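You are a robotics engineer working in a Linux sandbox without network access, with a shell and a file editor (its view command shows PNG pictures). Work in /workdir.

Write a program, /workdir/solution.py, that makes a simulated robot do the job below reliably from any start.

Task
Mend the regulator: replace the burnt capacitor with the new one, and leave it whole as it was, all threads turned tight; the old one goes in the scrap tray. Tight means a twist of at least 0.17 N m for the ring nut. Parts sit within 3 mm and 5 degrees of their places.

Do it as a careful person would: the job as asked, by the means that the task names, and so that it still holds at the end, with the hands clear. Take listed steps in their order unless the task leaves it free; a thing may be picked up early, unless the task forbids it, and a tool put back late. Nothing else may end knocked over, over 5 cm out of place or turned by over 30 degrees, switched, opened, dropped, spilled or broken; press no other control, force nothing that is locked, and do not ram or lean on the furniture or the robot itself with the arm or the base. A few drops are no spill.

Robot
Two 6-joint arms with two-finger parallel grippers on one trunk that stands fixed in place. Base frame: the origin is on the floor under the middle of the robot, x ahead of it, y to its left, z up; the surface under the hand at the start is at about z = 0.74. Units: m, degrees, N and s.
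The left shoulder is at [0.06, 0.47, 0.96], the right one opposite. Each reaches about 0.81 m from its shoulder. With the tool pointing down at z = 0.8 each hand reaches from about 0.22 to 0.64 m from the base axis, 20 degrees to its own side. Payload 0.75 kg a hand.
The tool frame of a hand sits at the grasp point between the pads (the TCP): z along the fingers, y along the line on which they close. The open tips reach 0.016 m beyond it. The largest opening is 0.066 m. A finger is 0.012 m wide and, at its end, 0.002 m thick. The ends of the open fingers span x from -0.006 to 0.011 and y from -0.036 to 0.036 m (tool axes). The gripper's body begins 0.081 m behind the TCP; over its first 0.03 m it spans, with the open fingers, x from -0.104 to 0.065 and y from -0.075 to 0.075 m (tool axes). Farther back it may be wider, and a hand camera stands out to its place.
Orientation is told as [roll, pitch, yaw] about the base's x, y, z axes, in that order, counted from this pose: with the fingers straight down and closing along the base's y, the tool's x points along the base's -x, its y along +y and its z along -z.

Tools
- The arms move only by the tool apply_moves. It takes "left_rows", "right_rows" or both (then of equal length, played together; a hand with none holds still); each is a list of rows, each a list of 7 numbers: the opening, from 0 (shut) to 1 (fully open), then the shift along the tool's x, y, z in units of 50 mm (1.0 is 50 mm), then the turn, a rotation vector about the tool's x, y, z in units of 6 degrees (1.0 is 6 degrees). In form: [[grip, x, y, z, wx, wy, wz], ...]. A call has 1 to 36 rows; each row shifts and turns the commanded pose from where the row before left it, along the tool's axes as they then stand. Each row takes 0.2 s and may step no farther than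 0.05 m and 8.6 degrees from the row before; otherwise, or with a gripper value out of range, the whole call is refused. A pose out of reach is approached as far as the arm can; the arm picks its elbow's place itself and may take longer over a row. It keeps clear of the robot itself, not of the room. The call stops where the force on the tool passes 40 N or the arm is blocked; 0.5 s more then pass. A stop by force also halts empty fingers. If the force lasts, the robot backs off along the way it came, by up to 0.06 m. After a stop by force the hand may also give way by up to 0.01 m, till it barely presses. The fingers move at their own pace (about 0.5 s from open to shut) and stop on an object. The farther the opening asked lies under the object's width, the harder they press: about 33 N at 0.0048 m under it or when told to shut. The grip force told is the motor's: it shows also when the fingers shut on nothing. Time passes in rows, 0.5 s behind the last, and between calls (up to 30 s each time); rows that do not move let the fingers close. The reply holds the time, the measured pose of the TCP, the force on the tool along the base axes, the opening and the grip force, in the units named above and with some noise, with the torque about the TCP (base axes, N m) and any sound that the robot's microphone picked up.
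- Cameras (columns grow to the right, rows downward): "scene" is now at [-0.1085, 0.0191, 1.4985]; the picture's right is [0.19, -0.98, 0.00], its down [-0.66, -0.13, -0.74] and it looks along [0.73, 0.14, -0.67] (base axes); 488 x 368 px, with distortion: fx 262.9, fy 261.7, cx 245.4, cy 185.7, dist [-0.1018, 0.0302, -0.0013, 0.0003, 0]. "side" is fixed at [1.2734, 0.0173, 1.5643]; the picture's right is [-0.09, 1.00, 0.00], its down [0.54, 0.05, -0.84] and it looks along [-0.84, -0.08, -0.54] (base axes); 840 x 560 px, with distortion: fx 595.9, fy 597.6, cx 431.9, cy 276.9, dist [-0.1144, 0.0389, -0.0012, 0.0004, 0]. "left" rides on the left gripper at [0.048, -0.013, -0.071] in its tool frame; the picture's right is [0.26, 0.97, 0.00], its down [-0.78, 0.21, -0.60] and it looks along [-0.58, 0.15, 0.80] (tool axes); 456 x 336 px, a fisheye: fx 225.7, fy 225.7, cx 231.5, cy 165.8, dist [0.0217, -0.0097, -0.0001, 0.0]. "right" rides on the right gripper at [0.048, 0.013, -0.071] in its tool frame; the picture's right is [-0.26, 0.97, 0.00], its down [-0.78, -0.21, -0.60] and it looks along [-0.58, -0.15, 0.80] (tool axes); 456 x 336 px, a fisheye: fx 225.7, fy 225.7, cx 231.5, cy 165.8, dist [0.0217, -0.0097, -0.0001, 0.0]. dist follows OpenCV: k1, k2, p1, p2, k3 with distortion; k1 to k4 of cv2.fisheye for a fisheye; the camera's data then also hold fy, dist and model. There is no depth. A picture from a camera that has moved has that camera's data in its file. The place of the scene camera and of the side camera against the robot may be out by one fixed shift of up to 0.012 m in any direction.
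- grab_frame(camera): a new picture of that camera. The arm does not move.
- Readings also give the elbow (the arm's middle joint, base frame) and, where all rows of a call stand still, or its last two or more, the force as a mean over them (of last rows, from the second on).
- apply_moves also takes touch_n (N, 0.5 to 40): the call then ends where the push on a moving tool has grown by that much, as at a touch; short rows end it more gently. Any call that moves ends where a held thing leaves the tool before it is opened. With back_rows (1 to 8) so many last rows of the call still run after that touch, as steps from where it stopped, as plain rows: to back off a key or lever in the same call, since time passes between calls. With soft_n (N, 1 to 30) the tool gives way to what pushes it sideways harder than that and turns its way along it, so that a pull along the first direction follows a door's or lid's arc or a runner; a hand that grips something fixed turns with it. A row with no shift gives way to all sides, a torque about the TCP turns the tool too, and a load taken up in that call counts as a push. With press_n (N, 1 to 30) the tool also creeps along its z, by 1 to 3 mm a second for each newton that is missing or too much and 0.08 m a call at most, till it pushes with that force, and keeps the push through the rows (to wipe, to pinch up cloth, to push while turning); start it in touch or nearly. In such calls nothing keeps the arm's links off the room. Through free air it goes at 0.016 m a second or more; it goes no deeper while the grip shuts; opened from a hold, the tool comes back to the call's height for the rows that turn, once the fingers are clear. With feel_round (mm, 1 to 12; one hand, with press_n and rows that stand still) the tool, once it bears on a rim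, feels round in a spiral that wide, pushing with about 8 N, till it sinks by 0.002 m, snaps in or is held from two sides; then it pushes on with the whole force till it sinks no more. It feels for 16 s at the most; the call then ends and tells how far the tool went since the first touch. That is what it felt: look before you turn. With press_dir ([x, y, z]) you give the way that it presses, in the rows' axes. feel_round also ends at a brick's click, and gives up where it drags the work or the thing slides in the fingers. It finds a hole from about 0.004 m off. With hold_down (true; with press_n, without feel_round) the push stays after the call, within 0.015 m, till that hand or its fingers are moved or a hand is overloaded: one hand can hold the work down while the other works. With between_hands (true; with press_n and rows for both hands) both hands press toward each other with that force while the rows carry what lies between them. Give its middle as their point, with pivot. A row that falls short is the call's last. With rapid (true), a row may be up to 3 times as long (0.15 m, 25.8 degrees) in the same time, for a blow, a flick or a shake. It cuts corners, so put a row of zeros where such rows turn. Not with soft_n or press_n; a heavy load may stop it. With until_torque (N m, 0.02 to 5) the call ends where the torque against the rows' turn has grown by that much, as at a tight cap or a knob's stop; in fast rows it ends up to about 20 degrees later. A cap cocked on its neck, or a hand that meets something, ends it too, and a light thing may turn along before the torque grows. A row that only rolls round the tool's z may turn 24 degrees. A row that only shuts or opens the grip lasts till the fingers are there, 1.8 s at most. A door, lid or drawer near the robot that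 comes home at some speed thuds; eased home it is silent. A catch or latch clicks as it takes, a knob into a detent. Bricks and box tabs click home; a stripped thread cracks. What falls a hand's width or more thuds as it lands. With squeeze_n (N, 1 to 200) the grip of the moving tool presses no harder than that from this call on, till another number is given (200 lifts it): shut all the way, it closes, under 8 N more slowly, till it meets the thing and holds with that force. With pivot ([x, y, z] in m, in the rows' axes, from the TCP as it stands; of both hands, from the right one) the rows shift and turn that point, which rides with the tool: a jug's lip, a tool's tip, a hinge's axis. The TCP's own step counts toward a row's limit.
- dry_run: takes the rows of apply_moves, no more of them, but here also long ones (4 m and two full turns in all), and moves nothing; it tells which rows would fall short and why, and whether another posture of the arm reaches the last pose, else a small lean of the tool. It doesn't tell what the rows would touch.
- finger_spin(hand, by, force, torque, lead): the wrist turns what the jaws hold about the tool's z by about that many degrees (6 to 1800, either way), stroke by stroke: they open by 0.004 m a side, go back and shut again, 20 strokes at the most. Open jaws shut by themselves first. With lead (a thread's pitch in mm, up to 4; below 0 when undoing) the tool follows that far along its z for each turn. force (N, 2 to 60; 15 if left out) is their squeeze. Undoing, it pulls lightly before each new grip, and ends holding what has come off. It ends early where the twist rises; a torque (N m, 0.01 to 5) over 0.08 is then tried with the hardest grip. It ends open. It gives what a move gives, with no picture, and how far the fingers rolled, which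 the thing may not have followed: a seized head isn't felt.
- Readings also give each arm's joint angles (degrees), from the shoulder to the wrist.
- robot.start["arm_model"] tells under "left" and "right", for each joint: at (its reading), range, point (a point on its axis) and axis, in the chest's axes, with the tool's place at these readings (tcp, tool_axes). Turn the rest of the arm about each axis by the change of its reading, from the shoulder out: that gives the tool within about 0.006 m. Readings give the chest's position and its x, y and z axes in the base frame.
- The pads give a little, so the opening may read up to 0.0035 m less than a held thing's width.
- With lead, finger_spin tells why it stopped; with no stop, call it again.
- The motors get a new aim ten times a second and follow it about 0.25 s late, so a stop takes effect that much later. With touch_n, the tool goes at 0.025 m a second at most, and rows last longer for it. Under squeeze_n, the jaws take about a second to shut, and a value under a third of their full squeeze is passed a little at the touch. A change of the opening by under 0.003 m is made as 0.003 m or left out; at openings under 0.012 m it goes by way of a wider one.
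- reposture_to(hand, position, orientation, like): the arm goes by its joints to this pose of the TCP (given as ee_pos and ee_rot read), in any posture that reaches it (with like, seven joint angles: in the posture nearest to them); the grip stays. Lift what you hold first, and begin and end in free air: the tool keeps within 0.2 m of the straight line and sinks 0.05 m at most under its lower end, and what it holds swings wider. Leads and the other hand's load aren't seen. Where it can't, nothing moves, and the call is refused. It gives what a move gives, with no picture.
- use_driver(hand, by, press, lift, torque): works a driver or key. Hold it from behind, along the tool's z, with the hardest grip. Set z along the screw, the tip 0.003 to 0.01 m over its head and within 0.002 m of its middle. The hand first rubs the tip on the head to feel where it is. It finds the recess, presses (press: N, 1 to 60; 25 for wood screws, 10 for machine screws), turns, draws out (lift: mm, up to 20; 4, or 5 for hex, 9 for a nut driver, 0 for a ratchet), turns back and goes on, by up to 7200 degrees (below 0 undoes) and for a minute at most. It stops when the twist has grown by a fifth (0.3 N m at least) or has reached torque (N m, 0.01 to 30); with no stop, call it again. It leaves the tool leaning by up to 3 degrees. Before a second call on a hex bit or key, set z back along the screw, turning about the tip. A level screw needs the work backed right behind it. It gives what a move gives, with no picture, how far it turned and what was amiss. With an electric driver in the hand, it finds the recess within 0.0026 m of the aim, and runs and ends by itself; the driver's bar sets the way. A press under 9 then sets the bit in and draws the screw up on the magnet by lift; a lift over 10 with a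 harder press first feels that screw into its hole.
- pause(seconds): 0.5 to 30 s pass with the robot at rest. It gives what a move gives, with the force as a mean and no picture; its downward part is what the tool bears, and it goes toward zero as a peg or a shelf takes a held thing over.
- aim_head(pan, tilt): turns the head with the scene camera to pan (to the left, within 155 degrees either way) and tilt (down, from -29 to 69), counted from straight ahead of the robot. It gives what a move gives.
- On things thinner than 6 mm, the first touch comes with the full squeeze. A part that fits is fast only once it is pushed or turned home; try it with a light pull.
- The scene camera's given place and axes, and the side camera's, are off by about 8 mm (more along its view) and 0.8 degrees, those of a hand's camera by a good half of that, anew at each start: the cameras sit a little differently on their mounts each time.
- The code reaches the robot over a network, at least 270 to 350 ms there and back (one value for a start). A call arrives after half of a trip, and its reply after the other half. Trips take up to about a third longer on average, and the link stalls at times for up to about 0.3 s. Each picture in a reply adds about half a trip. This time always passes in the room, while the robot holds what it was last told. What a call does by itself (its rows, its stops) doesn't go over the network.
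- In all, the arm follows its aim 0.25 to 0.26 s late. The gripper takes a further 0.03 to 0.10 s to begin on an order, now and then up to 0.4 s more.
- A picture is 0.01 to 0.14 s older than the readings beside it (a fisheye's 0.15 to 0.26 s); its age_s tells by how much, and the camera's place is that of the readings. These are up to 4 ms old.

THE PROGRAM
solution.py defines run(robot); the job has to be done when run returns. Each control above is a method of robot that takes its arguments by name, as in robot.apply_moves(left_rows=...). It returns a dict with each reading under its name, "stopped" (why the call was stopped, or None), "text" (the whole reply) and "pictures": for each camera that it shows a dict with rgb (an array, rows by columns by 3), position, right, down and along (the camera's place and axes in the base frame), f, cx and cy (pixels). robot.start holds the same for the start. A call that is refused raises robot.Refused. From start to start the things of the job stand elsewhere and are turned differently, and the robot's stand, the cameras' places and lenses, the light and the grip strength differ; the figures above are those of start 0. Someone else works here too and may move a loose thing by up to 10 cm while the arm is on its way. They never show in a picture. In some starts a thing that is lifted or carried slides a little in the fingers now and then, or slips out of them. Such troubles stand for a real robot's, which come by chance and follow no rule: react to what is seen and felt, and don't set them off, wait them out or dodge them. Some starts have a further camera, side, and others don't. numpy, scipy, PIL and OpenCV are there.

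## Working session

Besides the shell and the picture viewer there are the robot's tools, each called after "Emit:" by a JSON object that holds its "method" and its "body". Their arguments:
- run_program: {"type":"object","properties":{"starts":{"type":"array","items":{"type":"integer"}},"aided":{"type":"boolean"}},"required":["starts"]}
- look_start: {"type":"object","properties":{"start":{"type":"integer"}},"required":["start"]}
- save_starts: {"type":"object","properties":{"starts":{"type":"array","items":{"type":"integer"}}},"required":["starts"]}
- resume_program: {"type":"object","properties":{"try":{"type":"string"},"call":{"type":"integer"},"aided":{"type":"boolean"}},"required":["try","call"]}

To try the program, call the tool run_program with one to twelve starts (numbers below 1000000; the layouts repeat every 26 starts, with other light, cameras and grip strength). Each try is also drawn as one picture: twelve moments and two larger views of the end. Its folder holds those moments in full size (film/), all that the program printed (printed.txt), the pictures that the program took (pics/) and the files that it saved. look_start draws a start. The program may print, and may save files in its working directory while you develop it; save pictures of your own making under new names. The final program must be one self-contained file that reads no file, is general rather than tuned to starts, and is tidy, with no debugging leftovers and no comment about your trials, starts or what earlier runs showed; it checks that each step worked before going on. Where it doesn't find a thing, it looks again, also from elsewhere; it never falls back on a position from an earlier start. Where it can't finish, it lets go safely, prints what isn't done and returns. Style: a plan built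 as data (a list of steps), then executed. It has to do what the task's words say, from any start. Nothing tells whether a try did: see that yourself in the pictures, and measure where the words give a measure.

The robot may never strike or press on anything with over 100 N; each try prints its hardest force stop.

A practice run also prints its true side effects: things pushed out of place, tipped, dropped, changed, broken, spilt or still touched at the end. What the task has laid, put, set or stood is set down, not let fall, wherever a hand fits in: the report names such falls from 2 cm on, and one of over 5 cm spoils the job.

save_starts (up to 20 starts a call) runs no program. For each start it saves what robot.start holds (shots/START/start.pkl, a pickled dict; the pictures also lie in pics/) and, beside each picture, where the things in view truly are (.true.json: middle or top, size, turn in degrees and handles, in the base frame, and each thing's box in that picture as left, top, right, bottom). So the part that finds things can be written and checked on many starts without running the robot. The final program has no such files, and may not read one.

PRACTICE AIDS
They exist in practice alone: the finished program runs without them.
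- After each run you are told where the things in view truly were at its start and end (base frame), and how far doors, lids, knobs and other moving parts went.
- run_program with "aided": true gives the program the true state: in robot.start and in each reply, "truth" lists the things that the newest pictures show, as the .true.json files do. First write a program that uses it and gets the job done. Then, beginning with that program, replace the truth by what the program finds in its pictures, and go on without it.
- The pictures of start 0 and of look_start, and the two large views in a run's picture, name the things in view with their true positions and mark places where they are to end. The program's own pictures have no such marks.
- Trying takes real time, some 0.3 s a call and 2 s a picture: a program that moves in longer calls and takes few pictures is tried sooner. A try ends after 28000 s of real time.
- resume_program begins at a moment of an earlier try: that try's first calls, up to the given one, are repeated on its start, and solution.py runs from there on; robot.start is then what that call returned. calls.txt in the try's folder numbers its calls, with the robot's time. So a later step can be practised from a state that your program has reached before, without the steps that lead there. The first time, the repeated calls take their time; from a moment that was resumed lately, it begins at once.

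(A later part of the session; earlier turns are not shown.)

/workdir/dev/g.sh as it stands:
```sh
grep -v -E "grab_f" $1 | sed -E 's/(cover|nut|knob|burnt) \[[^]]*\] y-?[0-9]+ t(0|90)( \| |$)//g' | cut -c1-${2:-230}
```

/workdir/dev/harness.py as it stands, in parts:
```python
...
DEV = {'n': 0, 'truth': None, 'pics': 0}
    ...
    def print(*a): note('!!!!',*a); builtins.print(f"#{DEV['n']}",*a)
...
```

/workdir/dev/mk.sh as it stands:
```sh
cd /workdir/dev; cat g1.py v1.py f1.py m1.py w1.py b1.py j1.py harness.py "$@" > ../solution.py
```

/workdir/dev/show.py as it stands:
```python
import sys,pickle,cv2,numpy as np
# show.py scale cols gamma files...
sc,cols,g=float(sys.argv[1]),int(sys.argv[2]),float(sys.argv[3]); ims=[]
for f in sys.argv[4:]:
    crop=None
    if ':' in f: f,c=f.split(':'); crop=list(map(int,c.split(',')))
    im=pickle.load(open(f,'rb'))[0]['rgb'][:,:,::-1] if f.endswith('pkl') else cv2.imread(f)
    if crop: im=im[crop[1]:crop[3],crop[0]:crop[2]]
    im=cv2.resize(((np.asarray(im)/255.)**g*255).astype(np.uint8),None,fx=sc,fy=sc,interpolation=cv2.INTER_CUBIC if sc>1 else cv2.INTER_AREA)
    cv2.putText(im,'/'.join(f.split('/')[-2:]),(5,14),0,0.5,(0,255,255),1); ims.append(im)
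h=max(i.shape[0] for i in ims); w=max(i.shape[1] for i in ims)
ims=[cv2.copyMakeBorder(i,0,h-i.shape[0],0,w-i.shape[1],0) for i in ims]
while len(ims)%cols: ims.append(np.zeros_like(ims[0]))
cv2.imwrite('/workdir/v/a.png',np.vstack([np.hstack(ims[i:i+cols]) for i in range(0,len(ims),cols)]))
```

```bash
cd /workdir; awk '/===== refit \(.new/,0' runs/032_start5/dbg.txt | sh dev/g.sh /dev/stdin 260 | head -70; python dev/rep.py runs/032_start{15,17,20,22,23,24,25}
```

```text
===== refit ('new capacitor',)
#238 apply_ t=461.0 R6 [477.2 -88.8 856.2][   0.6   35.3 -109.3] F[ 0.5  0.4 -9.2] T[ 13 -26 -22] w48.8 g0   
#239 apply_ t=465.9 R19 [ 298.8 -320.9  981.9][  0.6   0.1 -45.5] F[9.1 4.5 1.8] T[ 16 -11  -9] w65.8 g0   
#240 apply_ t=469.4 L13 [471.6  64.1 851.4][ 0.3 33.8 91.2] F[-13.8   9.8   0.3] T[-13 -22  19] w32.2 g0   
     T: new c seat[ -4   2 -40] y0 t0 | regul [475  -1 800] y-90 t13
     search new capacitor [468.2  33.8 764. ][  0.    0.  -89.8] 0.51  1.7s
     look left new capacitor True {'board': 0.68, 'nut': 0.83, 'knob': 0.8, 'new c': 0.48} eps [ 0.1  0.  -0.6 -0.1  0.   0. ] rel [ 7.2  5.4 -0.7 -0.  -0.2  1.8] err [-9.2  8.1 -0.3]
#242 apply_ t=474.4 L5 [469.1  46.1 823.5][ 0.1 35.2 90.5] F[-9.7  8.4  5.5] T[  7  21 -17] w32.6 g0   
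     T: new c seat[-21   5 -29] y0 t5 | regul [472 -19 789] y-90 t5
     search new capacitor [471.3  18.4 764. ][  0.    0.  -89.8] 0.61  2.7s
     look left new capacitor True {'board': 0.71, 'nut': 0.85, 'knob': 0.82, 'new c': 0.54} eps [ 0.1 -0.   0.6  0.1 -0.  -0. ] rel [-13.   -3.7   1.4   0.1   0.1  -2.7] err [-4.3 -4.   2.4]
#244 apply_ t=480.4 L6 [478.4  25.4 822.8][-1.4 37.4 92.2] F[-9.5 10.  19. ] T[ 22  54 -33] w32.8 g0   
#245 apply_ t=482.4 L6 [478.4  23.7 823.1][-2.5 37.1 91.1] F[ 0.4 -0.2 14.3] T[  1  44 -15] w32.8 g0   
#246 apply_ t=484.5 L6 [478.1  25.1 823.1][-2.4 36.8 90.9] F[-5.4  2.5 15.8] T[-42   2  26] w32.8 g0   
#247 apply_ t=486.6 L6 [478.   24.9 823.1][-2.6 36.7 90.7] F[ 5.2 -5.  19.9] T[ -2  45 -31] w32.9 g0   
#248 apply_ t=488.7 L6 [477.8  25.4 823.2][-2.6 36.7 90.4] F[-3.2  0.1 14.5] T[-25  -8  20] w32.9 g0   
#249 apply_ t=490.8 L6 [477.8  24.2 823.1][-2.6 36.9 90.9] F[ 1.1 -2.9 19.5] T[-11  29 -13] w32.9 g0   
#250 apply_ t=493.0 L6 [477.8  25.  823.2][-2.7 36.8 90.6] F[ 4.3 -3.7 17. ] T[  1  28 -15] w32.9 g0   
#251 apply_ t=495.1 L6 [478.   25.5 823.1][-2.4 36.7 90.7] F[-3.1  0.7 18. ] T[-8 18 -7] w33.0 g0   
#252 apply_ t=497.2 L6 [478.2  25.  823.1][-2.4 36.6 90.9] F[-1.8 -0.7 16.6] T[-16   9   0] w33.0 g0   
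#253 apply_ t=499.3 L6 [478.3  24.7 823. ][-2.2 37.  91.4] F[ 8.3 -7.8 17.7] T[  1  48 -26] w33.0 g0   
#254 apply_ t=500.7 L1 [475.6  25.  819.3][-2.4 36.6 90.5] F[ 4.6 -4.3 16.9] T[ -1  34 -15] w0.0 g26   
!!!! refit new capacitor: the fingers missed the new capacitor
== checkpoint 254 trouble
#255 apply_ t=503.2 L8 [480.1  34.3 851.3][-3.2 35.6 90.1] F[ 0.6 -1.1 -7.6] T[-18 -25  23] w0.0 g26   
#256 apply_ t=505.0 L4 [470.5  55.2 856.8][ 0.  34.9 92.3] F[ 15.5 -11.5  -6.8] T[  4 -22   4] w65.9 g0   
     T: new c seat[-39 -16 -26] y2 t0 | regul [492 -35 786] y-93 t6
     search new capacitor [475.6  22.8 764. ][  0.    0.  -91.5] 0.49  1.6s
     look left new capacitor True {'board': 0.68, 'tray': 0.36, 'nut': 0.82, 'knob': 0.81, 'new c': 0.49} eps [ 0.1  0.4  0.4 -0.  -0.2 -0. ] rel [ 3.2 -5.4  0.1  0.2 -0.1  3.8] err [-3.1 -3.7 -0.4]
#258 apply_ t=509.8 L5 [471.1  40.9 808.9][ 1.5 34.1 89.7] F[-13.4  10.2   2.6] T[  6 -25   8] w65.9 g0   
     T: new c seat[-41 -23 -25] y3 t9 | regul [498 -39 783] y-95 t9
     search new capacitor [479.5  23.3 764. ][  0.    0.  -90.1] 0.55  3.7s
     look left new capacitor True {'board': 0.72, 'tray': 0.36, 'knob': 0.8, 'new c': 0.49} eps [ 0.2  0.5  0.  -0.   0.   0. ] rel [-0.1 -2.9 -0.4 -0.2 -0.  -0.8] err [-1.7 -2.2  1.5]
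#260 apply_ t=516.9 L5 [476.5  37.1 793.6][ 1.2 34.3 90. ] F[-12.2  10.3   4.5] T[ 18  25 -23] w54.0 g0   
#261 apply_ t=518.6 L4 [478.7  35.6 798.3][-0.1 35.2 89.3] F[ 17.2 -11.8  -8. ] T[ 15  21 -21] w54.0 g0   
#262 apply_ t=519.9 L1 [478.9  35.8 798.7][-0.1 35.3 89.3] F[ 9.4 -7.8 -0.8] T[ -1 -18  11] w35.0 g33   
#263 apply_ t=522.1 L7 [480.6  34.4 826.6][-1.5 35.8 88.3] F[ 0.9 -1.6 -8.9] T[-14 -20  24] w35.0 g34   
#264 apply_ t=525.3 L11 [313.1   7.6 828.8][ 0.2 34.9 90.5] F[ 1.1 -2.3  4.5] T[ 15  20 -27] w35.0 g33   
     T: new c [315  -3 796] y-91 t2 | regul [499 -50 786] y-87 t2
     grip new capacitor 0.57 moved [-0.5  0.1 -0.2 -0.   0.   0. ] seat [-9.6  0.1 33.5]
     search regulator [414.   43.2 764. ][0.  0.  0.7] 0.25  16.4s
     look left regulator False {'board': 0.9, 'tray': 0.42, 'knob': 0.75} eps [-0.5 -0.   0.5 -0.2  0.1  0.1] rel [ 0.6 -0.9  0.7 -0.  -0.2 -0. ] err [-184.1   23.5   -2.6]
!!!! refit new capacitor: the regulator is not where it was
== checkpoint 265 trouble
#266 apply_ t=550.3 L34 [298.3   8.2 867.1][  0.4  -0.1 -62.4] F[-6.5 13.5 -0.2] T[-30  -2   4] w34.8 g33   
     T: new c [304   7 830] y117 t36 | regul [499 -50 786] y-87 t2
     grip new capacitor 0.88 moved [-1.5  0.  -0.2 -0.   0.   0. ] seat [-11.1   0.1  33.3]
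     search regulator [442.8 -63.1 764. ][ 0.   0.  90.3] 0.19  20.3s
     look left regulator False {'board': 0.83, 'tray': 0.65} eps [-0.3 -0.6  0.4 -0.3 -0.1 -0. ] rel [ 0.7  1.   0.4  0.5 -0.2  0.1] err [-184.    23.3   -2.6]
#268 apply_ t=574.0 L9 [322.2 113.6 913.2][  0.   -0.5 -62.9] F[  9.5 -12.2  -1.8] T[35 10 -9] w34.8 g33   
     T: new c [327 113 875] y116 t36 | regul [499 -50 786] y-87 t2
     grip new capacitor 0.92 moved [-0.1  0.   0.2 -0.  -0.   0. ] seat [-11.2   0.1  33.5]
     search regulator [389.3  63.7 740. ][   0.     0.  -152.9] 0.34  7.9s
     look left regulator False {'board': 0.67, 'tray': 0.35} eps [-0.2  0.   0.  -0.1  0.1  0. ] rel [-0.5 -0.  -0.2 -0.2  0.2  0. ] err [-184.    23.3   -2.7]
#270 apply_ t=585.9 L11 [197.5  50.9 908.6][  0.1   0.3 -63.4] F[-4.2 12.3 -2. ] T[-31   1   6] w34.8 g33   
     T: new c [202  50 872] y116 t36 | regul [499 -50 786] y-87 t2
     grip new capacitor 0.93 moved [-0.   0.   0.1 -0.  -0.   0. ] seat [-11.3   0.1  33.5]
     search regulator [414.  -61.5 764. ][  0.    0.  117.3] 0.26  7.7s
     look left regulator False {'board': 0.74, 'nut': 0.8, 'knob': 0.84} eps [-0.1 -0.2  0.3 -0.4  0.1  0.1] rel [ 0.5 -0.2  0.3  0.  -0.3  0. ] err [-183.9   23.2   -2.7]
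#272 apply_ t=597.1 L9 [297.    8.6 902.7][  0.1   1.1 -62.3] F[-9.1 16.8 -3.5] T[-25 -22   0] w34.8 g33   
     T: new c [301   9 865] y117 t34 | regul [499 -50 786] y-87 t2
     grip new capacitor 0.76 moved [-0.1  0.   0.1 -0.  -0.   0. ] seat [-11.3   0.1  33.6]
     search regulator [ 469.2 -141.3  740. ][  0.    0.  142.6] 0.14  12.4s
     look left regulator False {'board': 0.78, 'tray': 0.61} eps [-0.1 -0.4  0.3 -0.2 -0.1 -0. ] rel [ 0.1 -0.2 -0.   0.1  0.1 -0.1] err [-183.8   23.2   -2.7]
!!!! refit new capacitor: the regulator was not found
== checkpoint 273 trouble
#274 apply_ t=612.3 L5 [296.3   9.3 865.3][  0.    0.9 -62.8] F[ 1.1 -2.3  4.8] T[37  7 -3] w34.8 g33   
     T: new c [301   9 828] y117 t35 | regul [499 -50 786] y-87 t2
     grip new capacitor 0.92 moved [-0.   0.   0.1 -0.  -0.   0. ] seat [-11.3   0.1  33.7]
     search regulator [444.1 -66.2 764. ][ 0.   0.  85.5] 0.2  18.9s
========= runs/032_start15
   low remove ('cover',) right regulator 0 
   !!!! refit new capacitor: the new capacitor has been moved
    inspect new capacitor 0.61 [0.4 0.  5.6 0.  0.1 0.3] | 
    inspect cover 0.78 [-0.  -0.   0.  -0.  -0.1  0. ] | 
    inspect knob 0.79 [ 0.1 -0.1 -0.  -0.1 -0.1 -0.1] | ['knob seat[ 0 -1  0] y-1']
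========= runs/032_start17
   low remove ('cover',) right regulator 0 
    inspect new capacitor 0.75 [-0.4 -0.  -2.2  0.   0.  -0.1] | 
    inspect cover 0.75 [-0.  -0.   0.1 -0.1 -0.  -0. ] | 
    inspect knob 0.84 [ 0.2 -0.3 -0.5 -0.1 -0.1  0.3] | ['knob seat[ 0 -1  0] y0']
========= runs/032_start20
   low remove ('cover',) right regulator 0 
    refit ('new capacitor',) grip new capacitor 0.42 moved [-1.7 -0.  -1.   0.  -3.8 -0. ] seat [-10.4   0.   33.3]
    inspect new capacitor 0.66 [-0.1 -0.3 -2.   0.1  0.  -0.7] | 
   low refit ('cover',) left regulator 0.31 
    inspect cover 0.75 [ 0.  0. -0.  0. -0. -0.] | 
   low refit ('nut',) right regulator 0.41 
    inspect knob 0.85 [ 0.1 -0.2 -0.4 -0.1 -0.1 -0. ] | ['knob seat[0 1 0] y0']
========= runs/032_start22
   low remove ('cover',) right regulator 0 
    inspect new capacitor 0.62 [ 0.4 -0.8  3.2  0.1  0.  -0.2] | 
   low refit ('cover',) left regulator 0.34 
    inspect cover 0.79 [-0. -0.  0. -0. -0. -0.] | 
    inspect knob 0.82 [ 0.2 -0.1 -0.6 -0.1 -0.1 -0.6] | ['knob seat[0 1 0] y0']
========= runs/032_start23
    remove ('cover',) grip cover 0.79 moved [-0.1 -0.   3.8 -0.   0.1  0. ] seat [ 1.2 -0.  34. ]
   low remove ('cover',) right regulator 0 
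    inspect new capacitor 0.61 [ 0.  -0.6  1.5  0.1  0.1 -0.3] | 
   low refit ('cover',) left regulator 0.4 
    inspect cover 0.77 [ 0.  -0.   0.  -0.  -0.1 -0. ] | 
    inspect knob 0.82 [ 0.1 -0.1 -0.1 -0.1 -0.1  0.2] | ['knob seat[0 0 0] y0']
========= runs/032_start24
   low remove ('cover',) right regulator 0 
    remove ('burnt capacitor',) grip burnt capacitor 0.56 moved [-2.6 -0.   0.1  0.  -0.  -0. ] seat [-8.5 -0.  34.7]
    inspect new capacitor 0.61 [ 0.6 -0.7  3.3  0.1  0.1  0.4] | 
   !!!! refit cover: the cover has been moved
    inspect cover 0.77 [ 0.1  0.  -0.   0.  -0.1  0. ] | 
    refit ('nut',) grip nut 0.24 moved [0. 0. 0. 0. 0. 0.] seat [ 2.8  0.  17.6]
   !!!! refit nut: the nut does not go home
   refit ('nut',) #330 apply_ t=678.8 R7 [310.6 -62.1 842. ][ 0.4 -1.6 38.2] F[2.3 4.8 0.5] T[-24  15   1] w0.0 g26  STOP stopped in row 5 (right hand): the held thing left the tool; the commanded pose is now the measured  ['stopped in ro
   !!!! refit nut: the nut slipped out of the fingers
    inspect nut 0.79 [ 0.7 -0.5  6.4 -0.   0.  -0. ] | 
    twists [] grip ['33']
   refit ('nut',) #353 apply_ t=723.9 R8 [308.8 -66.8 806.8][ 0.1 -0.5 35. ] F[5.1 7.2 0.2] T[-23  14   1] w0.0 g26  STOP stopped in row 8 (right hand): the held thing left the tool; the commanded pose is now the measured  ['stopped in ro
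   !!!! refit nut: the right hand was stopped: stopped in row 8 (right hand): the held thing left the tool; the commanded pose is now the measured one
   low refit ('nut',) right regulator 0.34 
   low refit ('nut',) right regulator 0.4 
    inspect knob 0.82 [ 0.1 -0.1  0.2 -0.  -0.1  0. ] | ['knob seat[0 0 0] y1']
========= runs/032_start25
   low remove ('cover',) right regulator 0 
    inspect new capacitor 0.72 [ 0.  -0.7  1.8  0.1 -0.   0.1] | 
    inspect cover 0.76 [-0.  -0.   0.  -0.  -0.2  0. ] | 
    inspect knob 0.81 [-0.   0.   0.  -0.  -0.1  0.7] | ['knob seat[0 0 0] y0']
```

View /workdir/runs/032_start5/film.png

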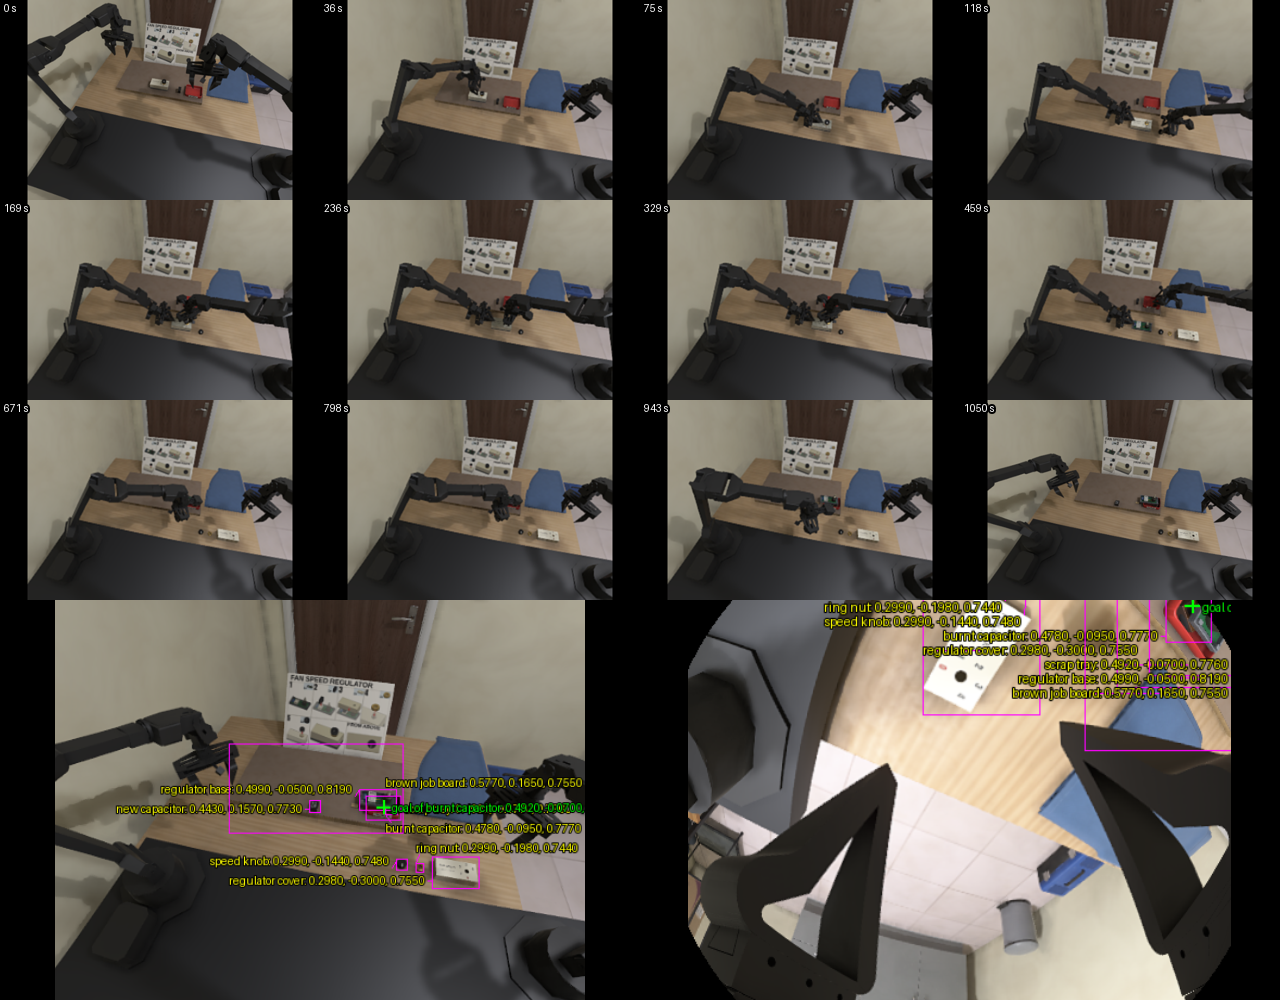

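```bash
cd /workdir; awk '/===== refit \(.nut/,/===== fasten/' runs/032_start24/dbg.txt | grep -v grab_f | sed -E 's/(cover|knob|burnt|new c) (seat)?\[[^]]*\] y-?[0-9]+ t(0|90)( \| |$)//g' | cut -c1-210 | head -90
```

```text
===== refit ('nut',)
#306 apply_ t=631.6 R11 [ 297.5 -199.1  821.3][  0.2   0.6 -90.6] F[0.2 0.2 4.5] T[-5 15 -9] w65.9 g0   
     T: nut [ 295 -201  740] y-61 t0 | regul [307 -40 740] y-93 t0
     look right nut True {'board': 0.8, 'tray': 0.82, 'nut': 0.79, 'knob': 0.83} eps [ 0.  -0.7  0.2 -0.  -0.  -0. ] rel [ 1.1 -0.9 -0.2  0.1 -0.  -0.1] err [  1.9   1.8 -29.4]
#308 apply_ t=634.2 R5 [ 297.6 -198.5  781.3][  0.1   0.4 -90.3] F[1.6 2.2 4.7] T[-24  12   8] w65.9 g0   
     T: nut [ 295 -201  740] y-61 t0 | regul [307 -40 740] y-93 t0
     look right nut True {'board': 0.68, 'nut': 0.75, 'knob': 0.88} eps [-0.1 -0.5  0.1 -0.   0.   0. ] rel [-0.  -0.2 -0.2 -0.1  0.   0.1] err [  1.9   1.9 -29.4]
#310 apply_ t=637.1 R6 [ 297.6 -198.8  758.8][  0.1   0.3 -90.3] F[2.4 2.6 4.7] T[-18  16  -6] w42.8 g0   
#311 apply_ t=638.9 R4 [ 297.  -201.3  757.9][  0.   -0.4 -90.3] F[-1.2 -1.8  3.1] T[15 -1 -6] w42.8 g0   
#312 apply_ t=640.3 R1 [ 296.6 -201.7  757.6][ -0.1  -0.6 -90.4] F[-3.9 -3.   4.1] T[ 21 -21  -1] w23.4 g33   
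#313 apply_ t=642.6 R7 [ 295.5 -202.   776.1][ -0.2  -0.7 -90.4] F[ 1.5  1.7 -8.3] T[16 -7 -8] w23.4 g33   
#314 apply_ t=644.6 L5 [314.   70.5 823.8][-0.3 54.6 88.5] F[ 7.1 -5.1 -9.9] T[-27  12  -5] w65.9 g0   
#315 apply_ t=646.9 L7 [305.7  24.4 838. ][ 0.2 48.2 88.4] F[-3.4  4.3 -1. ] T[-20  22 -11] w65.9 g0   
     T: nut [ 295 -201  759] y-61 t0 | regul [307 -40 740] y-93 t0
     look left regulator True {'board': 0.66, 'tray': 0.45, 'regul': 0.56, 'knob': 0.8} eps [ 0.   0.2 -0.2 -0.1  0.1 -0.1] rel [-0.5 -0.4 -0.3 -0.1 -0.1 -0.3] err [-0.1  4.4  1.5]
#317 apply_ t=649.8 L4 [308.5  23.2 807.8][ 0.3 47.5 88.6] F[-3.8  5.1  5. ] T[ -6   6 -17] w0.0 g26   
#318 apply_ t=651.7 L5 [309.3  23.4 798.4][-0.7 48.1 88. ] F[ 0.3 -1.7  4.5] T[ 18 -12   1] w0.0 g26   
#319 apply_ t=654.7 L10 [308.6  23.5 793.8][ 1.3 48.4 90.4] F[-2.1  1.6 17.8] T[-7 -2 20] w0.0 g26   
#320 apply_ t=661.6 R30 [308.2 -66.7 850.5][-0.1 -0.3 38.4] F[ -8.5 -11.3  -0.1] T[ 17 -23   2] w23.4 g33   
     T: nut seat[ 1  2 46] y162 t1 | regul [307 -39 740] y-93 t0
     grip nut 0.24 moved [0. 0. 0. 0. 0. 0.] seat [ 2.8  0.  17.6]
     look right regulator True {'board': 0.44, 'tray': 0.51, 'regul': 0.42, 'knob': 0.72} eps [-0.1  0.7  0.2  0.1 -0.   0. ] rel [-1.9 -3.6  0.2  0.1  0.1 -0.3] err [3.1 2.7 1.9]
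#322 apply_ t=664.2 R4 [310.1 -64.  826.3][-0.4 -0.4 39. ] F[0.8 0.8 3.6] T[-20  21  -7] w23.4 g33   
     T: nut seat[ 0  4 21] y163 t0 | regul [307 -39 740] y-93 t0
     grip nut 0.39 moved [ 1.2  0.2  1.9  0.  -0.  -0. ] seat [ 4.   0.2 19.5]
     look right regulator True {'board': 0.46, 'tray': 0.47, 'regul': 0.65, 'knob': 0.67} eps [ 0.4  0.4  0.2  0.1  0.2 -0.2] rel [ 0.1  3.8  0.1 -0.3  0.1  0.4] err [-0.   2.6  1.2]
#324 apply_ t=666.8 R4 [310.4 -64.1 825.5][-0.1 -0.4 38.8] F[ 8.4 13.  -4.2] T[-17  17   6] w23.4 g33   
#325 apply_ t=668.5 R4 [309.2 -64.  826.1][-0.1 -0.5 38.3] F[ 8.7 12.9 -4.7] T[-14  15   1] w23.4 g33   
#326 apply_ t=670.9 R7 [308.5 -62.6 816.7][ 0.  -1.  37.8] F[1.4 2.2 4.9] T[-22  10   4] w23.4 g33   
#327 apply_ t=672.6 R4 [308.7 -63.5 816.3][-0.1 -0.8 38.4] F[-6.5 -7.9  1.7] T[ 15 -20   5] w23.4 g33   
#328 apply_ t=674.3 R4 [308.7 -63.4 816.2][-0.1 -0.8 38.4] F[-3.4 -5.3  3.3] T[-15  -3   4] w23.4 g33   
#329 apply_ t=676.7 R7 [308.9 -63.5 814.9][ 0.1 -0.8 38.4] F[-0.9 -0.5 11.5] T[-19  25  -6] w23.4 g33   
!!!! refit nut: the nut does not go home
== checkpoint 329 trouble
#330 apply_ t=678.8 R7 [310.6 -62.1 842. ][ 0.4 -1.6 38.2] F[2.3 4.8 0.5] T[-24  15   1] w0.0 g26  STOP stopped in row 5 (right hand): the held thing left the tool; the commanded pose is now the measured  ['sto
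#331 pause t=680.2 seconds=0.5  
!!!! refit nut: the nut slipped out of the fingers
== checkpoint 331 trouble
#332 apply_ t=682.5 L7 [309.8  23.  825. ][ 1.  48.5 90.3] F[ 6.9 -8.3 -8.1] T[  1   1 -17] w0.0 g26   
#333 apply_ t=690.1 R29 [306.6 -70.3 873.4][  0.1  15.2 -91.8] F[ 8.7 11.3 -2.8] T[-14  20   3] w65.9 g0   
     T: nut seat[0 0 9] y162 t0 | regul [306 -39 740] y-94 t0
     look right regulator True {'board': 0.81, 'tray': 0.68, 'regul': 0.62, 'knob': 0.65} eps [ 0.1 -0.3  0.2 -0.  -0.1 -0.1] rel [ 1.   2.  -0.1  0.3 -0.1  1.3] err [-0.7  2.9  1.1]
     inspect nut 0.79 [ 0.7 -0.5  6.4 -0.   0.  -0. ]
#335 apply_ t=692.9 L5 [308.4  24.7 841.1][ 1.  48.2 90.1] F[ 1.5 -2.6 -7.8] T[ 7 -9 20] w0.0 g26   
#336 apply_ t=694.7 L4 [306.1  22.8 838.7][ 0.1 48.4 87.4] F[-6.2  7.7  4.4] T[  8 -10  17] w65.9 g0   
     T: nut seat[0 0 9] y162 t0 | regul [306 -39 740] y-94 t0
     look left regulator True {'board': 0.71, 'tray': 0.44, 'regul': 0.61, 'knob': 0.76} eps [ 0.2  0.3 -0.4 -0.2  0.  -0.1] rel [ 0.1  0.2 -0.4  0.  -0.1 -0.2] err [-0.6  3.2  1.2]
#338 apply_ t=697.2 L4 [308.4  24.7 809.4][ 0.1 47.8 87.1] F[-6.3  7.1  5.2] T[ -3   4 -18] w0.0 g25   
#339 apply_ t=699.3 L6 [310.1  23.  798.1][ 0.  48.  87.2] F[-4.1  6.3  4.5] T[ -5   3 -19] w0.0 g25   
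#340 apply_ t=701.0 L4 [310.1  23.7 797.7][-0.3 48.3 87.2] F[ 6.9 -5.5 -6.4] T[-12   7 -24] w0.0 g26   
#341 apply_ t=702.7 L4 [309.2  23.  799.3][-0.2 48.2 87.3] F[ 4.8 -6.  -8.6] T[-18  17 -10] w0.0 g25   
#342 apply_ t=705.7 L10 [306.2  22.6 793.5][ 1.2 48.2 88.4] F[-2.4  2.2 16.5] T[-32  12  17] w0.0 g25   
#343 apply_ t=707.7 R6 [305.  -69.2 868.5][  0.1  -0.  -93.1] F[ -6.4 -11.2  -0.9] T[29 -7 -3] w65.9 g0   
     T: nut seat[0 0 9] y162 t0 | regul [306 -39 740] y-94 t0
     look right regulator True {'board': 0.49, 'tray': 0.66, 'regul': 0.75, 'knob': 0.66} eps [-0.3  0.3  0.3 -0.1 -0.3  0.1] rel [-0.8 -0.3  0.1  0.2 -0.1  0.3] err [-0.7  2.9  1.1]
#345 apply_ t=710.4 R5 [303.9 -67.5 829.3][ -0.1  -0.1 -93. ] F[1.9 2.4 4.7] T[-28   8   7] w65.9 g0   
     T: nut seat[0 0 9] y162 t0 | regul [306 -39 740] y-94 t0
     look right regulator True {'board': 0.95, 'tray': 0.58, 'regul': 0.67, 'knob': 0.69} eps [ 0.2  0.6  0.2 -0.2  0.1  0.1] rel [-0.5  0.4 -0.2 -0.4 -0.1  0.1] err [-0.7  2.7  1. ]
#347 apply_ t=713.3 R6 [302.6 -67.5 808. ][  0.    0.  -92.9] F[2.8 1.9 3.7] T[-19  24  -3] w42.8 g0   
#348 apply_ t=715.0 R4 [302.8 -67.4 806.7][  0.1   0.2 -92.9] F[2.2 2.8 4.6] T[-22  15  -2] w42.8 g0   
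#349 apply_ t=716.2 R1 [302.9 -68.1 805.6][   0.1    0.  -105. ] F[-2.1 -1.1  3.6] T[-2 12 -5] w42.8 g0   
#350 apply_ t=717.9 R4 [302.1 -67.4 805.3][  -0.1    0.  -105. ] F[-4.8 -7.4  1. ] T[  7 -16   1] w42.8 g0   
#351 apply_ t=719.6 R4 [303.6 -68.  806.1][  -0.2    0.  -105. ] F[ -7.2 -10.4   1.3] T[ 12 -23   2] w42.8 g0   
#352 apply_ t=720.9 R1 [303.9 -67.5 806.5][  -0.2   -0.2 -105. ] F[ -6.1 -10.1   0.6] T[ 28 -19  -2] w23.8 g34   
#353 apply_ t=723.9 R8 [308.8 -66.8 806.8][ 0.1 -0.5 35. ] F[5.1 7.2 0.2] T[-23  14   1] w0.0 g26  STOP stopped in row 8 (right hand): the held thing left the tool; the commanded pose is now the measured  ['sto
!!!! refit nut: the right hand was stopped: stopped in row 8 (right hand): the held thing left the tool; the commanded pose is now the measured one
== checkpoint 353 trouble
#354 apply_ t=726.3 R7 [308.9 -65.7 836.5][ 0.2 -0.5 35.1] F[ 0.3  1.1 -7.9] T[ 25 -11  -4] w0.0 g26   
#355 apply_ t=728.8 L7 [306.6  23.3 825.2][ 0.9 48.1 87.9] F[ 7.3 -7.2 -7.2] T[ -1   5 -12] w0.0 g25   
#356 apply_ t=730.7 L5 [307.2  23.4 841. ][ 0.5 48.1 87.8] F[ 5.5 -5.8 -8.3] T[-2  1 15] w0.0 g25   
#357 apply_ t=732.4 L4 [306.6  22.8 838.5][ 0.2 48.2 86.9] F[-6.   6.   4.8] T[ 13 -17   0] w65.9 g0   
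     T: nut seat[0 1 9] y143 t0 | regul [291 -45 740] y-101 t0
     search regulator [291.1 -42.5 740. ][  0.    0.  -99.7] 0.52  14.0s
     look left regulator True {'board': 0.65, 'tray': 0.43, 'regul': 0.49} eps [ 0.2 -0.1 -0.5 -0.1  0.1 -0. ] rel [-8.4  6.2 -0.2 -0.1  0.   6.8] err [-0.1  1.6  1.3]
#359 apply_ t=749.5 L5 [300.9  14.1 808.4][-0.1 48.2 80.3] F[-6.1  6.9  4.2] T[  9 -12  27] w0.0 g23   
#360 apply_ t=751.6 L6 [300.2  14.4 799.1][-0.  47.9 80. ] F[-3.7  5.4  4.9] T[ -7  11 -27] w0.0 g22   
#361 apply_ t=754.3 L9 [302.1  13.6 793.1][ 0.5 48.4 81.4] F[ 1.1 -1.1 17.2] T[-13  -5   1] w0.0 g23   
#362 apply_ t=762.4 R31 [286.1 -74.1 869.8][ -0.    0.  -99.9] F[ 5.9  9.3 -4.1] T[ 20 -11   1] w65.9 g0   
     T: nut seat[0 1 9] y143 t0 | regul [291 -45 740] y-101 t0
     look right regulator True {'board': 0.71, 'tray': 0.51, 'regul': 0.67, 'knob': 0.63} eps [-0.2 -0.1  0.2 -0.2 -0.2  0.1] rel [ 1.6  0.1 -0.1  0.3  0.   0.1] err [-0.3  2.5  1.2]
#364 apply_ t=765.1 R5 [284.7 -75.7 829.4][  0.3  -0.1 -99.9] F[1.5 1.1 4.1] T[-27   9   5] w65.9 g0   
     T: nut seat[0 1 9] y143 t0 | regul [291 -45 740] y-101 t0
     look right regulator True {'board': 0.96, 'tray': 0.56, 'regul': 0.57, 'knob': 0.68} eps [-0.1  0.   0.2 -0.1  0.1  0.1] rel [ 0.2  0.  -0.  -0.3  0.  -0.1] err [-0.2  2.8  1.3]
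#366 apply_ t=768.2 R6 [284.2 -73.6 806. ][ -0.3  -0.2 -99.7] F[-0.2 -1.5  4. ] T[-23  13   2] w42.8 g0   
#367 apply_ t=769.9 R4 [284.5 -72.7 805.7][ -0.3  -0.1 -99.7] F[-5.9 -9.7  0.7] T[ 0  7 -2] w42.8 g0   
#368 apply_ t=770.9 R1 [285.3 -72.5 805.8][  -0.2   -0.1 -111.4] F[-4.4 -8.4  0.4] T[ 19  -5 -10] w42.8 g0   
#369 apply_ t=772.6 R4 [285.9 -72.1 805.1][  -0.1    0.3 -111.8] F[ 7.8 11.6 -5.1] T[-14  21  -5] w42.8 g0   
#370 apply_ t=774.5 R1 [285.9 -72.4 805.3][   0.     0.1 -111.8] F[ 2.9  4.1 -1. ] T[ 23 -19   4] w23.4 g33   
#371 apply_ t=777.1 R8 [285.6 -72.4 805.4][ 0.1 -0.2 29.8] F[4.9 8.3 0.6] T[-15  23  -9] w23.4 g33   
#372 apply_ t=778.2 R1 [285.6 -72.5 805.6][ 0.1 -0.2 29.9] F[-3.1 -3.4 -1.3] T[ 26  -6 -10] w23.4 g33   
```

```bash
cd /workdir; ls runs/032_start24/l_3[2-6]*; python dev/show.py 1 3 1 runs/032_start24/l_{321,323,334,344,346,365}.jpg:200,100,750,672; sed -n 345,356p runs/032_start24/calls.txt | cut -c1-400
```

```text
runs/032_start24/l_321.jpg
runs/032_start24/l_323.jpg
runs/032_start24/l_334.jpg
runs/032_start24/l_337.jpg
runs/032_start24/l_344.jpg
runs/032_start24/l_346.jpg
runs/032_start24/l_358.jpg
runs/032_start24/l_363.jpg
runs/032_start24/l_365.jpg
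345 710.4 s apply_moves
346 710.7 s grab_frame
347 713.3 s apply_moves
348 715.0 s apply_moves
349 716.2 s apply_moves
350 717.9 s apply_moves
351 719.6 s apply_moves
352 720.9 s apply_moves
353 723.9 s apply_moves
354 726.3 s apply_moves
355 728.8 s apply_moves
356 730.7 s apply_moves
```

View /workdir/v/a.png

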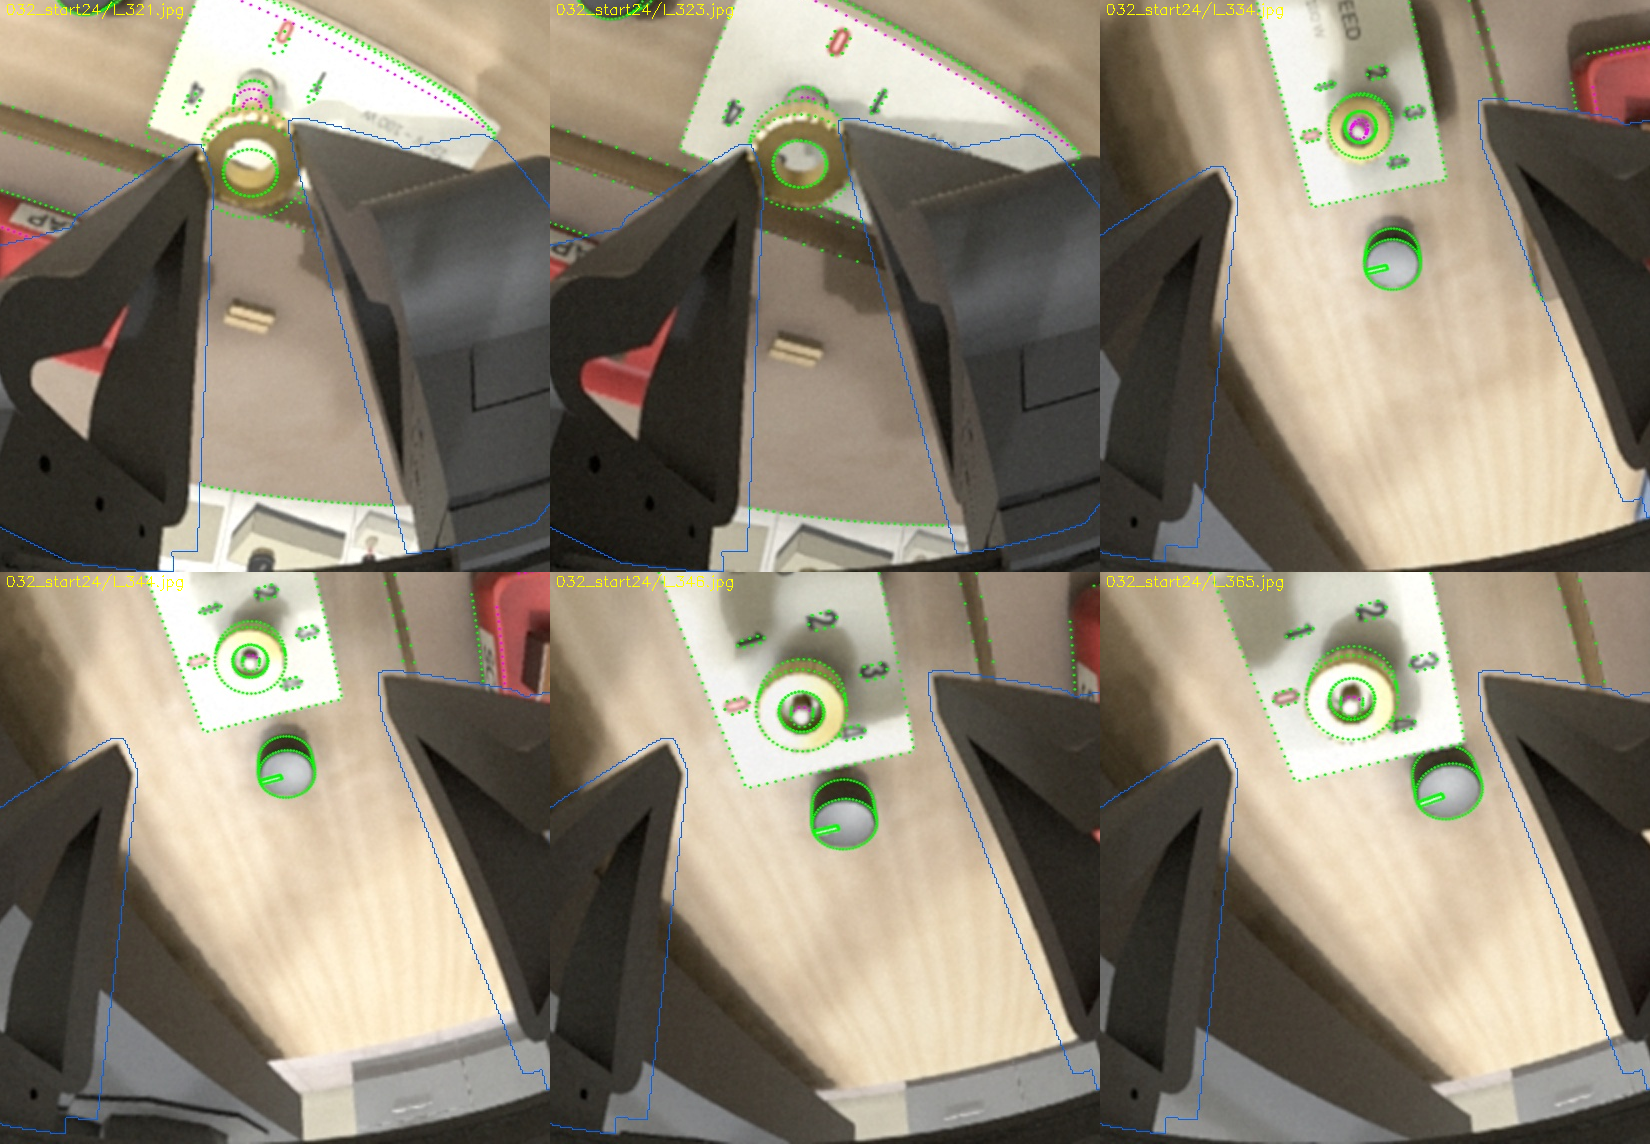

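```bash
cd /workdir; cat > dev/x2.py <<'E'
def run(robot):
    for k in range(8):
        r=robot.grab_frame(camera='right'); cv2.imwrite(f'r{k}.png',np.asarray(r['pictures']['right']['rgb'])[...,::-1])
        DEV['truth']=r['truth']; builtins.print([ (t['name'][:6],t['centre'],t['yaw'],t['tilt']) for t in r['truth'] if t['name'] in('ring nut','regulator base')])
        if k==7: break
        r=robot.apply_moves(right_rows=[[0,0,0,0,0,0,-20/6]])
        builtins.print(k,r['right_ee_pos'],r['right_ee_rot'],r['right_wrist_force'],r['right_ft_torque'],r['right_width'],r['stopped'],r['left_ee_pos'],r['left_wrist_force'])
E
sh dev/mk.sh x2.py
```

```text
(no output)
```

Emit:
{"method": "resume_program", "body": {"try": "032_start24", "call": 352, "aided": true}}

```text
start 24: the program ran to its end; ended at 734 s after 15 calls; force stops 0; side effects: regulator base was pushed out of place; regulator cover is still touched; ring nut is still touched; picture: runs/033_start24/film.png
truly, at the start (base frame, m): regulator cover middle [0.442, 0.115, 0.79], turned -90.0 degrees; new capacitor middle [0.427, -0.025, 0.781], turned -90.0 degrees; ring nut middle [0.442, 0.085, 0.81], turned -90.0 degrees; speed knob middle [0.442, 0.085, 0.825], turned -90.0 degrees; scrap tray top [0.442, -0.12, 0.768], turned -90.0 degrees; scrap tray middle [0.442, -0.12, 0.776], turned -90.0 degrees; regulator base middle [0.442, 0.115, 0.795], turned -90.0 degrees; brown job board middle [0.527, 0.115, 0.755], turned -90.0 degrees
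truly, at the end (base frame, m): regulator cover middle [0.293, -0.045, 0.766], turned -101.0 degrees; new capacitor middle [0.298, -0.024, 0.761], turned -101.0 degrees; ring nut middle [0.287, -0.075, 0.795], turned 47.0 degrees; speed knob middle [0.295, -0.145, 0.748], turned -91.0 degrees; scrap tray top [0.442, -0.12, 0.768], turned -90.0 degrees; regulator base middle [0.293, -0.046, 0.771], turned -101.0 degrees; scrap tray middle [0.442, -0.12, 0.776], turned -90.0 degrees; brown job board middle [0.527, 0.115, 0.755], turned -90.0 degrees
[('ring n', [0.304, -0.069, 0.795], 68.0, 0), ('regula', [0.306, -0.039, 0.771], -94.0, 0)]
0 [0.3089, -0.0782, 0.8052] [-1.4, -0.7, -91.1] [-3.5, -5.2, 3.3] [-0.19, 0.18, -0.36] 0.0234 None [0.3178, 0.0244, 0.7934] [-2.4, 1.8, 17.0]
[('ring n', [0.306, -0.069, 0.795], 72.0, 0), ('regula', [0.307, -0.04, 0.771], -92.0, 0)]
1 [0.3114, -0.0795, 0.8056] [-1.5, -0.2, -71.6] [-4.6, -8.6, 1.2] [-0.09, -0.12, -0.38] 0.0238 None [0.3178, 0.0244, 0.7934] [-1.6, 0.8, 17.2]
[('ring n', [0.308, -0.069, 0.795], 73.0, 0), ('regula', [0.308, -0.039, 0.771], -91.0, 0)]
2 [0.3131, -0.0793, 0.8053] [-1.3, 0.4, -50.9] [-4.0, -9.2, 0.9] [0.02, -0.19, -0.24] 0.0238 None [0.3178, 0.0244, 0.7934] [-2.0, 0.6, 16.7]
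[('ring n', [0.308, -0.069, 0.795], 73.0, 0), ('regula', [0.308, -0.039, 0.771], -91.0, 0)]
3 [0.3154, -0.0802, 0.8055] [-1.0, 0.8, -31.9] [0.8, -2.8, -0.1] [-0.25, 0.18, -0.38] 0.0238 None [0.3178, 0.0244, 0.7934] [-1.2, 0.5, 16.8]
[('ring n', [0.307, -0.07, 0.795], 73.0, 0), ('regula', [0.308, -0.04, 0.771], -91.0, 0)]
4 [0.3167, -0.0804, 0.8054] [-0.6, 0.9, -11.8] [1.1, -2.6, 0.9] [-0.32, 0.07, -0.27] 0.0234 None [0.3178, 0.0244, 0.7934] [-2.1, 0.6, 16.7]
[('ring n', [0.303, -0.071, 0.795], 71.0, 0), ('regula', [0.304, -0.041, 0.771], -93.0, 0)]
5 [0.3127, -0.0771, 0.8055] [0.0, 1.0, 10.9] [2.4, 3.8, 0.1] [-0.16, 0.17, -0.06] 0.0 stopped in row 1 (right hand): the held thing left the tool; the commanded pose is now the measured one [0.3181, 0.0244, 0.7939] [-0.7, 0.5, 1.4]
[('ring n', [0.288, -0.075, 0.795], 47.0, 0), ('regula', [0.293, -0.045, 0.771], -101.0, 0)]
6 [0.3128, -0.077, 0.8054] [0.3, 0.9, 30.4] [2.6, 3.8, -0.6] [-0.19, 0.18, -0.01] 0.0 None [0.3183, 0.0242, 0.794] [-0.5, -0.5, 1.0]
[('ring n', [0.287, -0.075, 0.795], 47.0, 0), ('regula', [0.293, -0.046, 0.771], -101.0, 0)]
```

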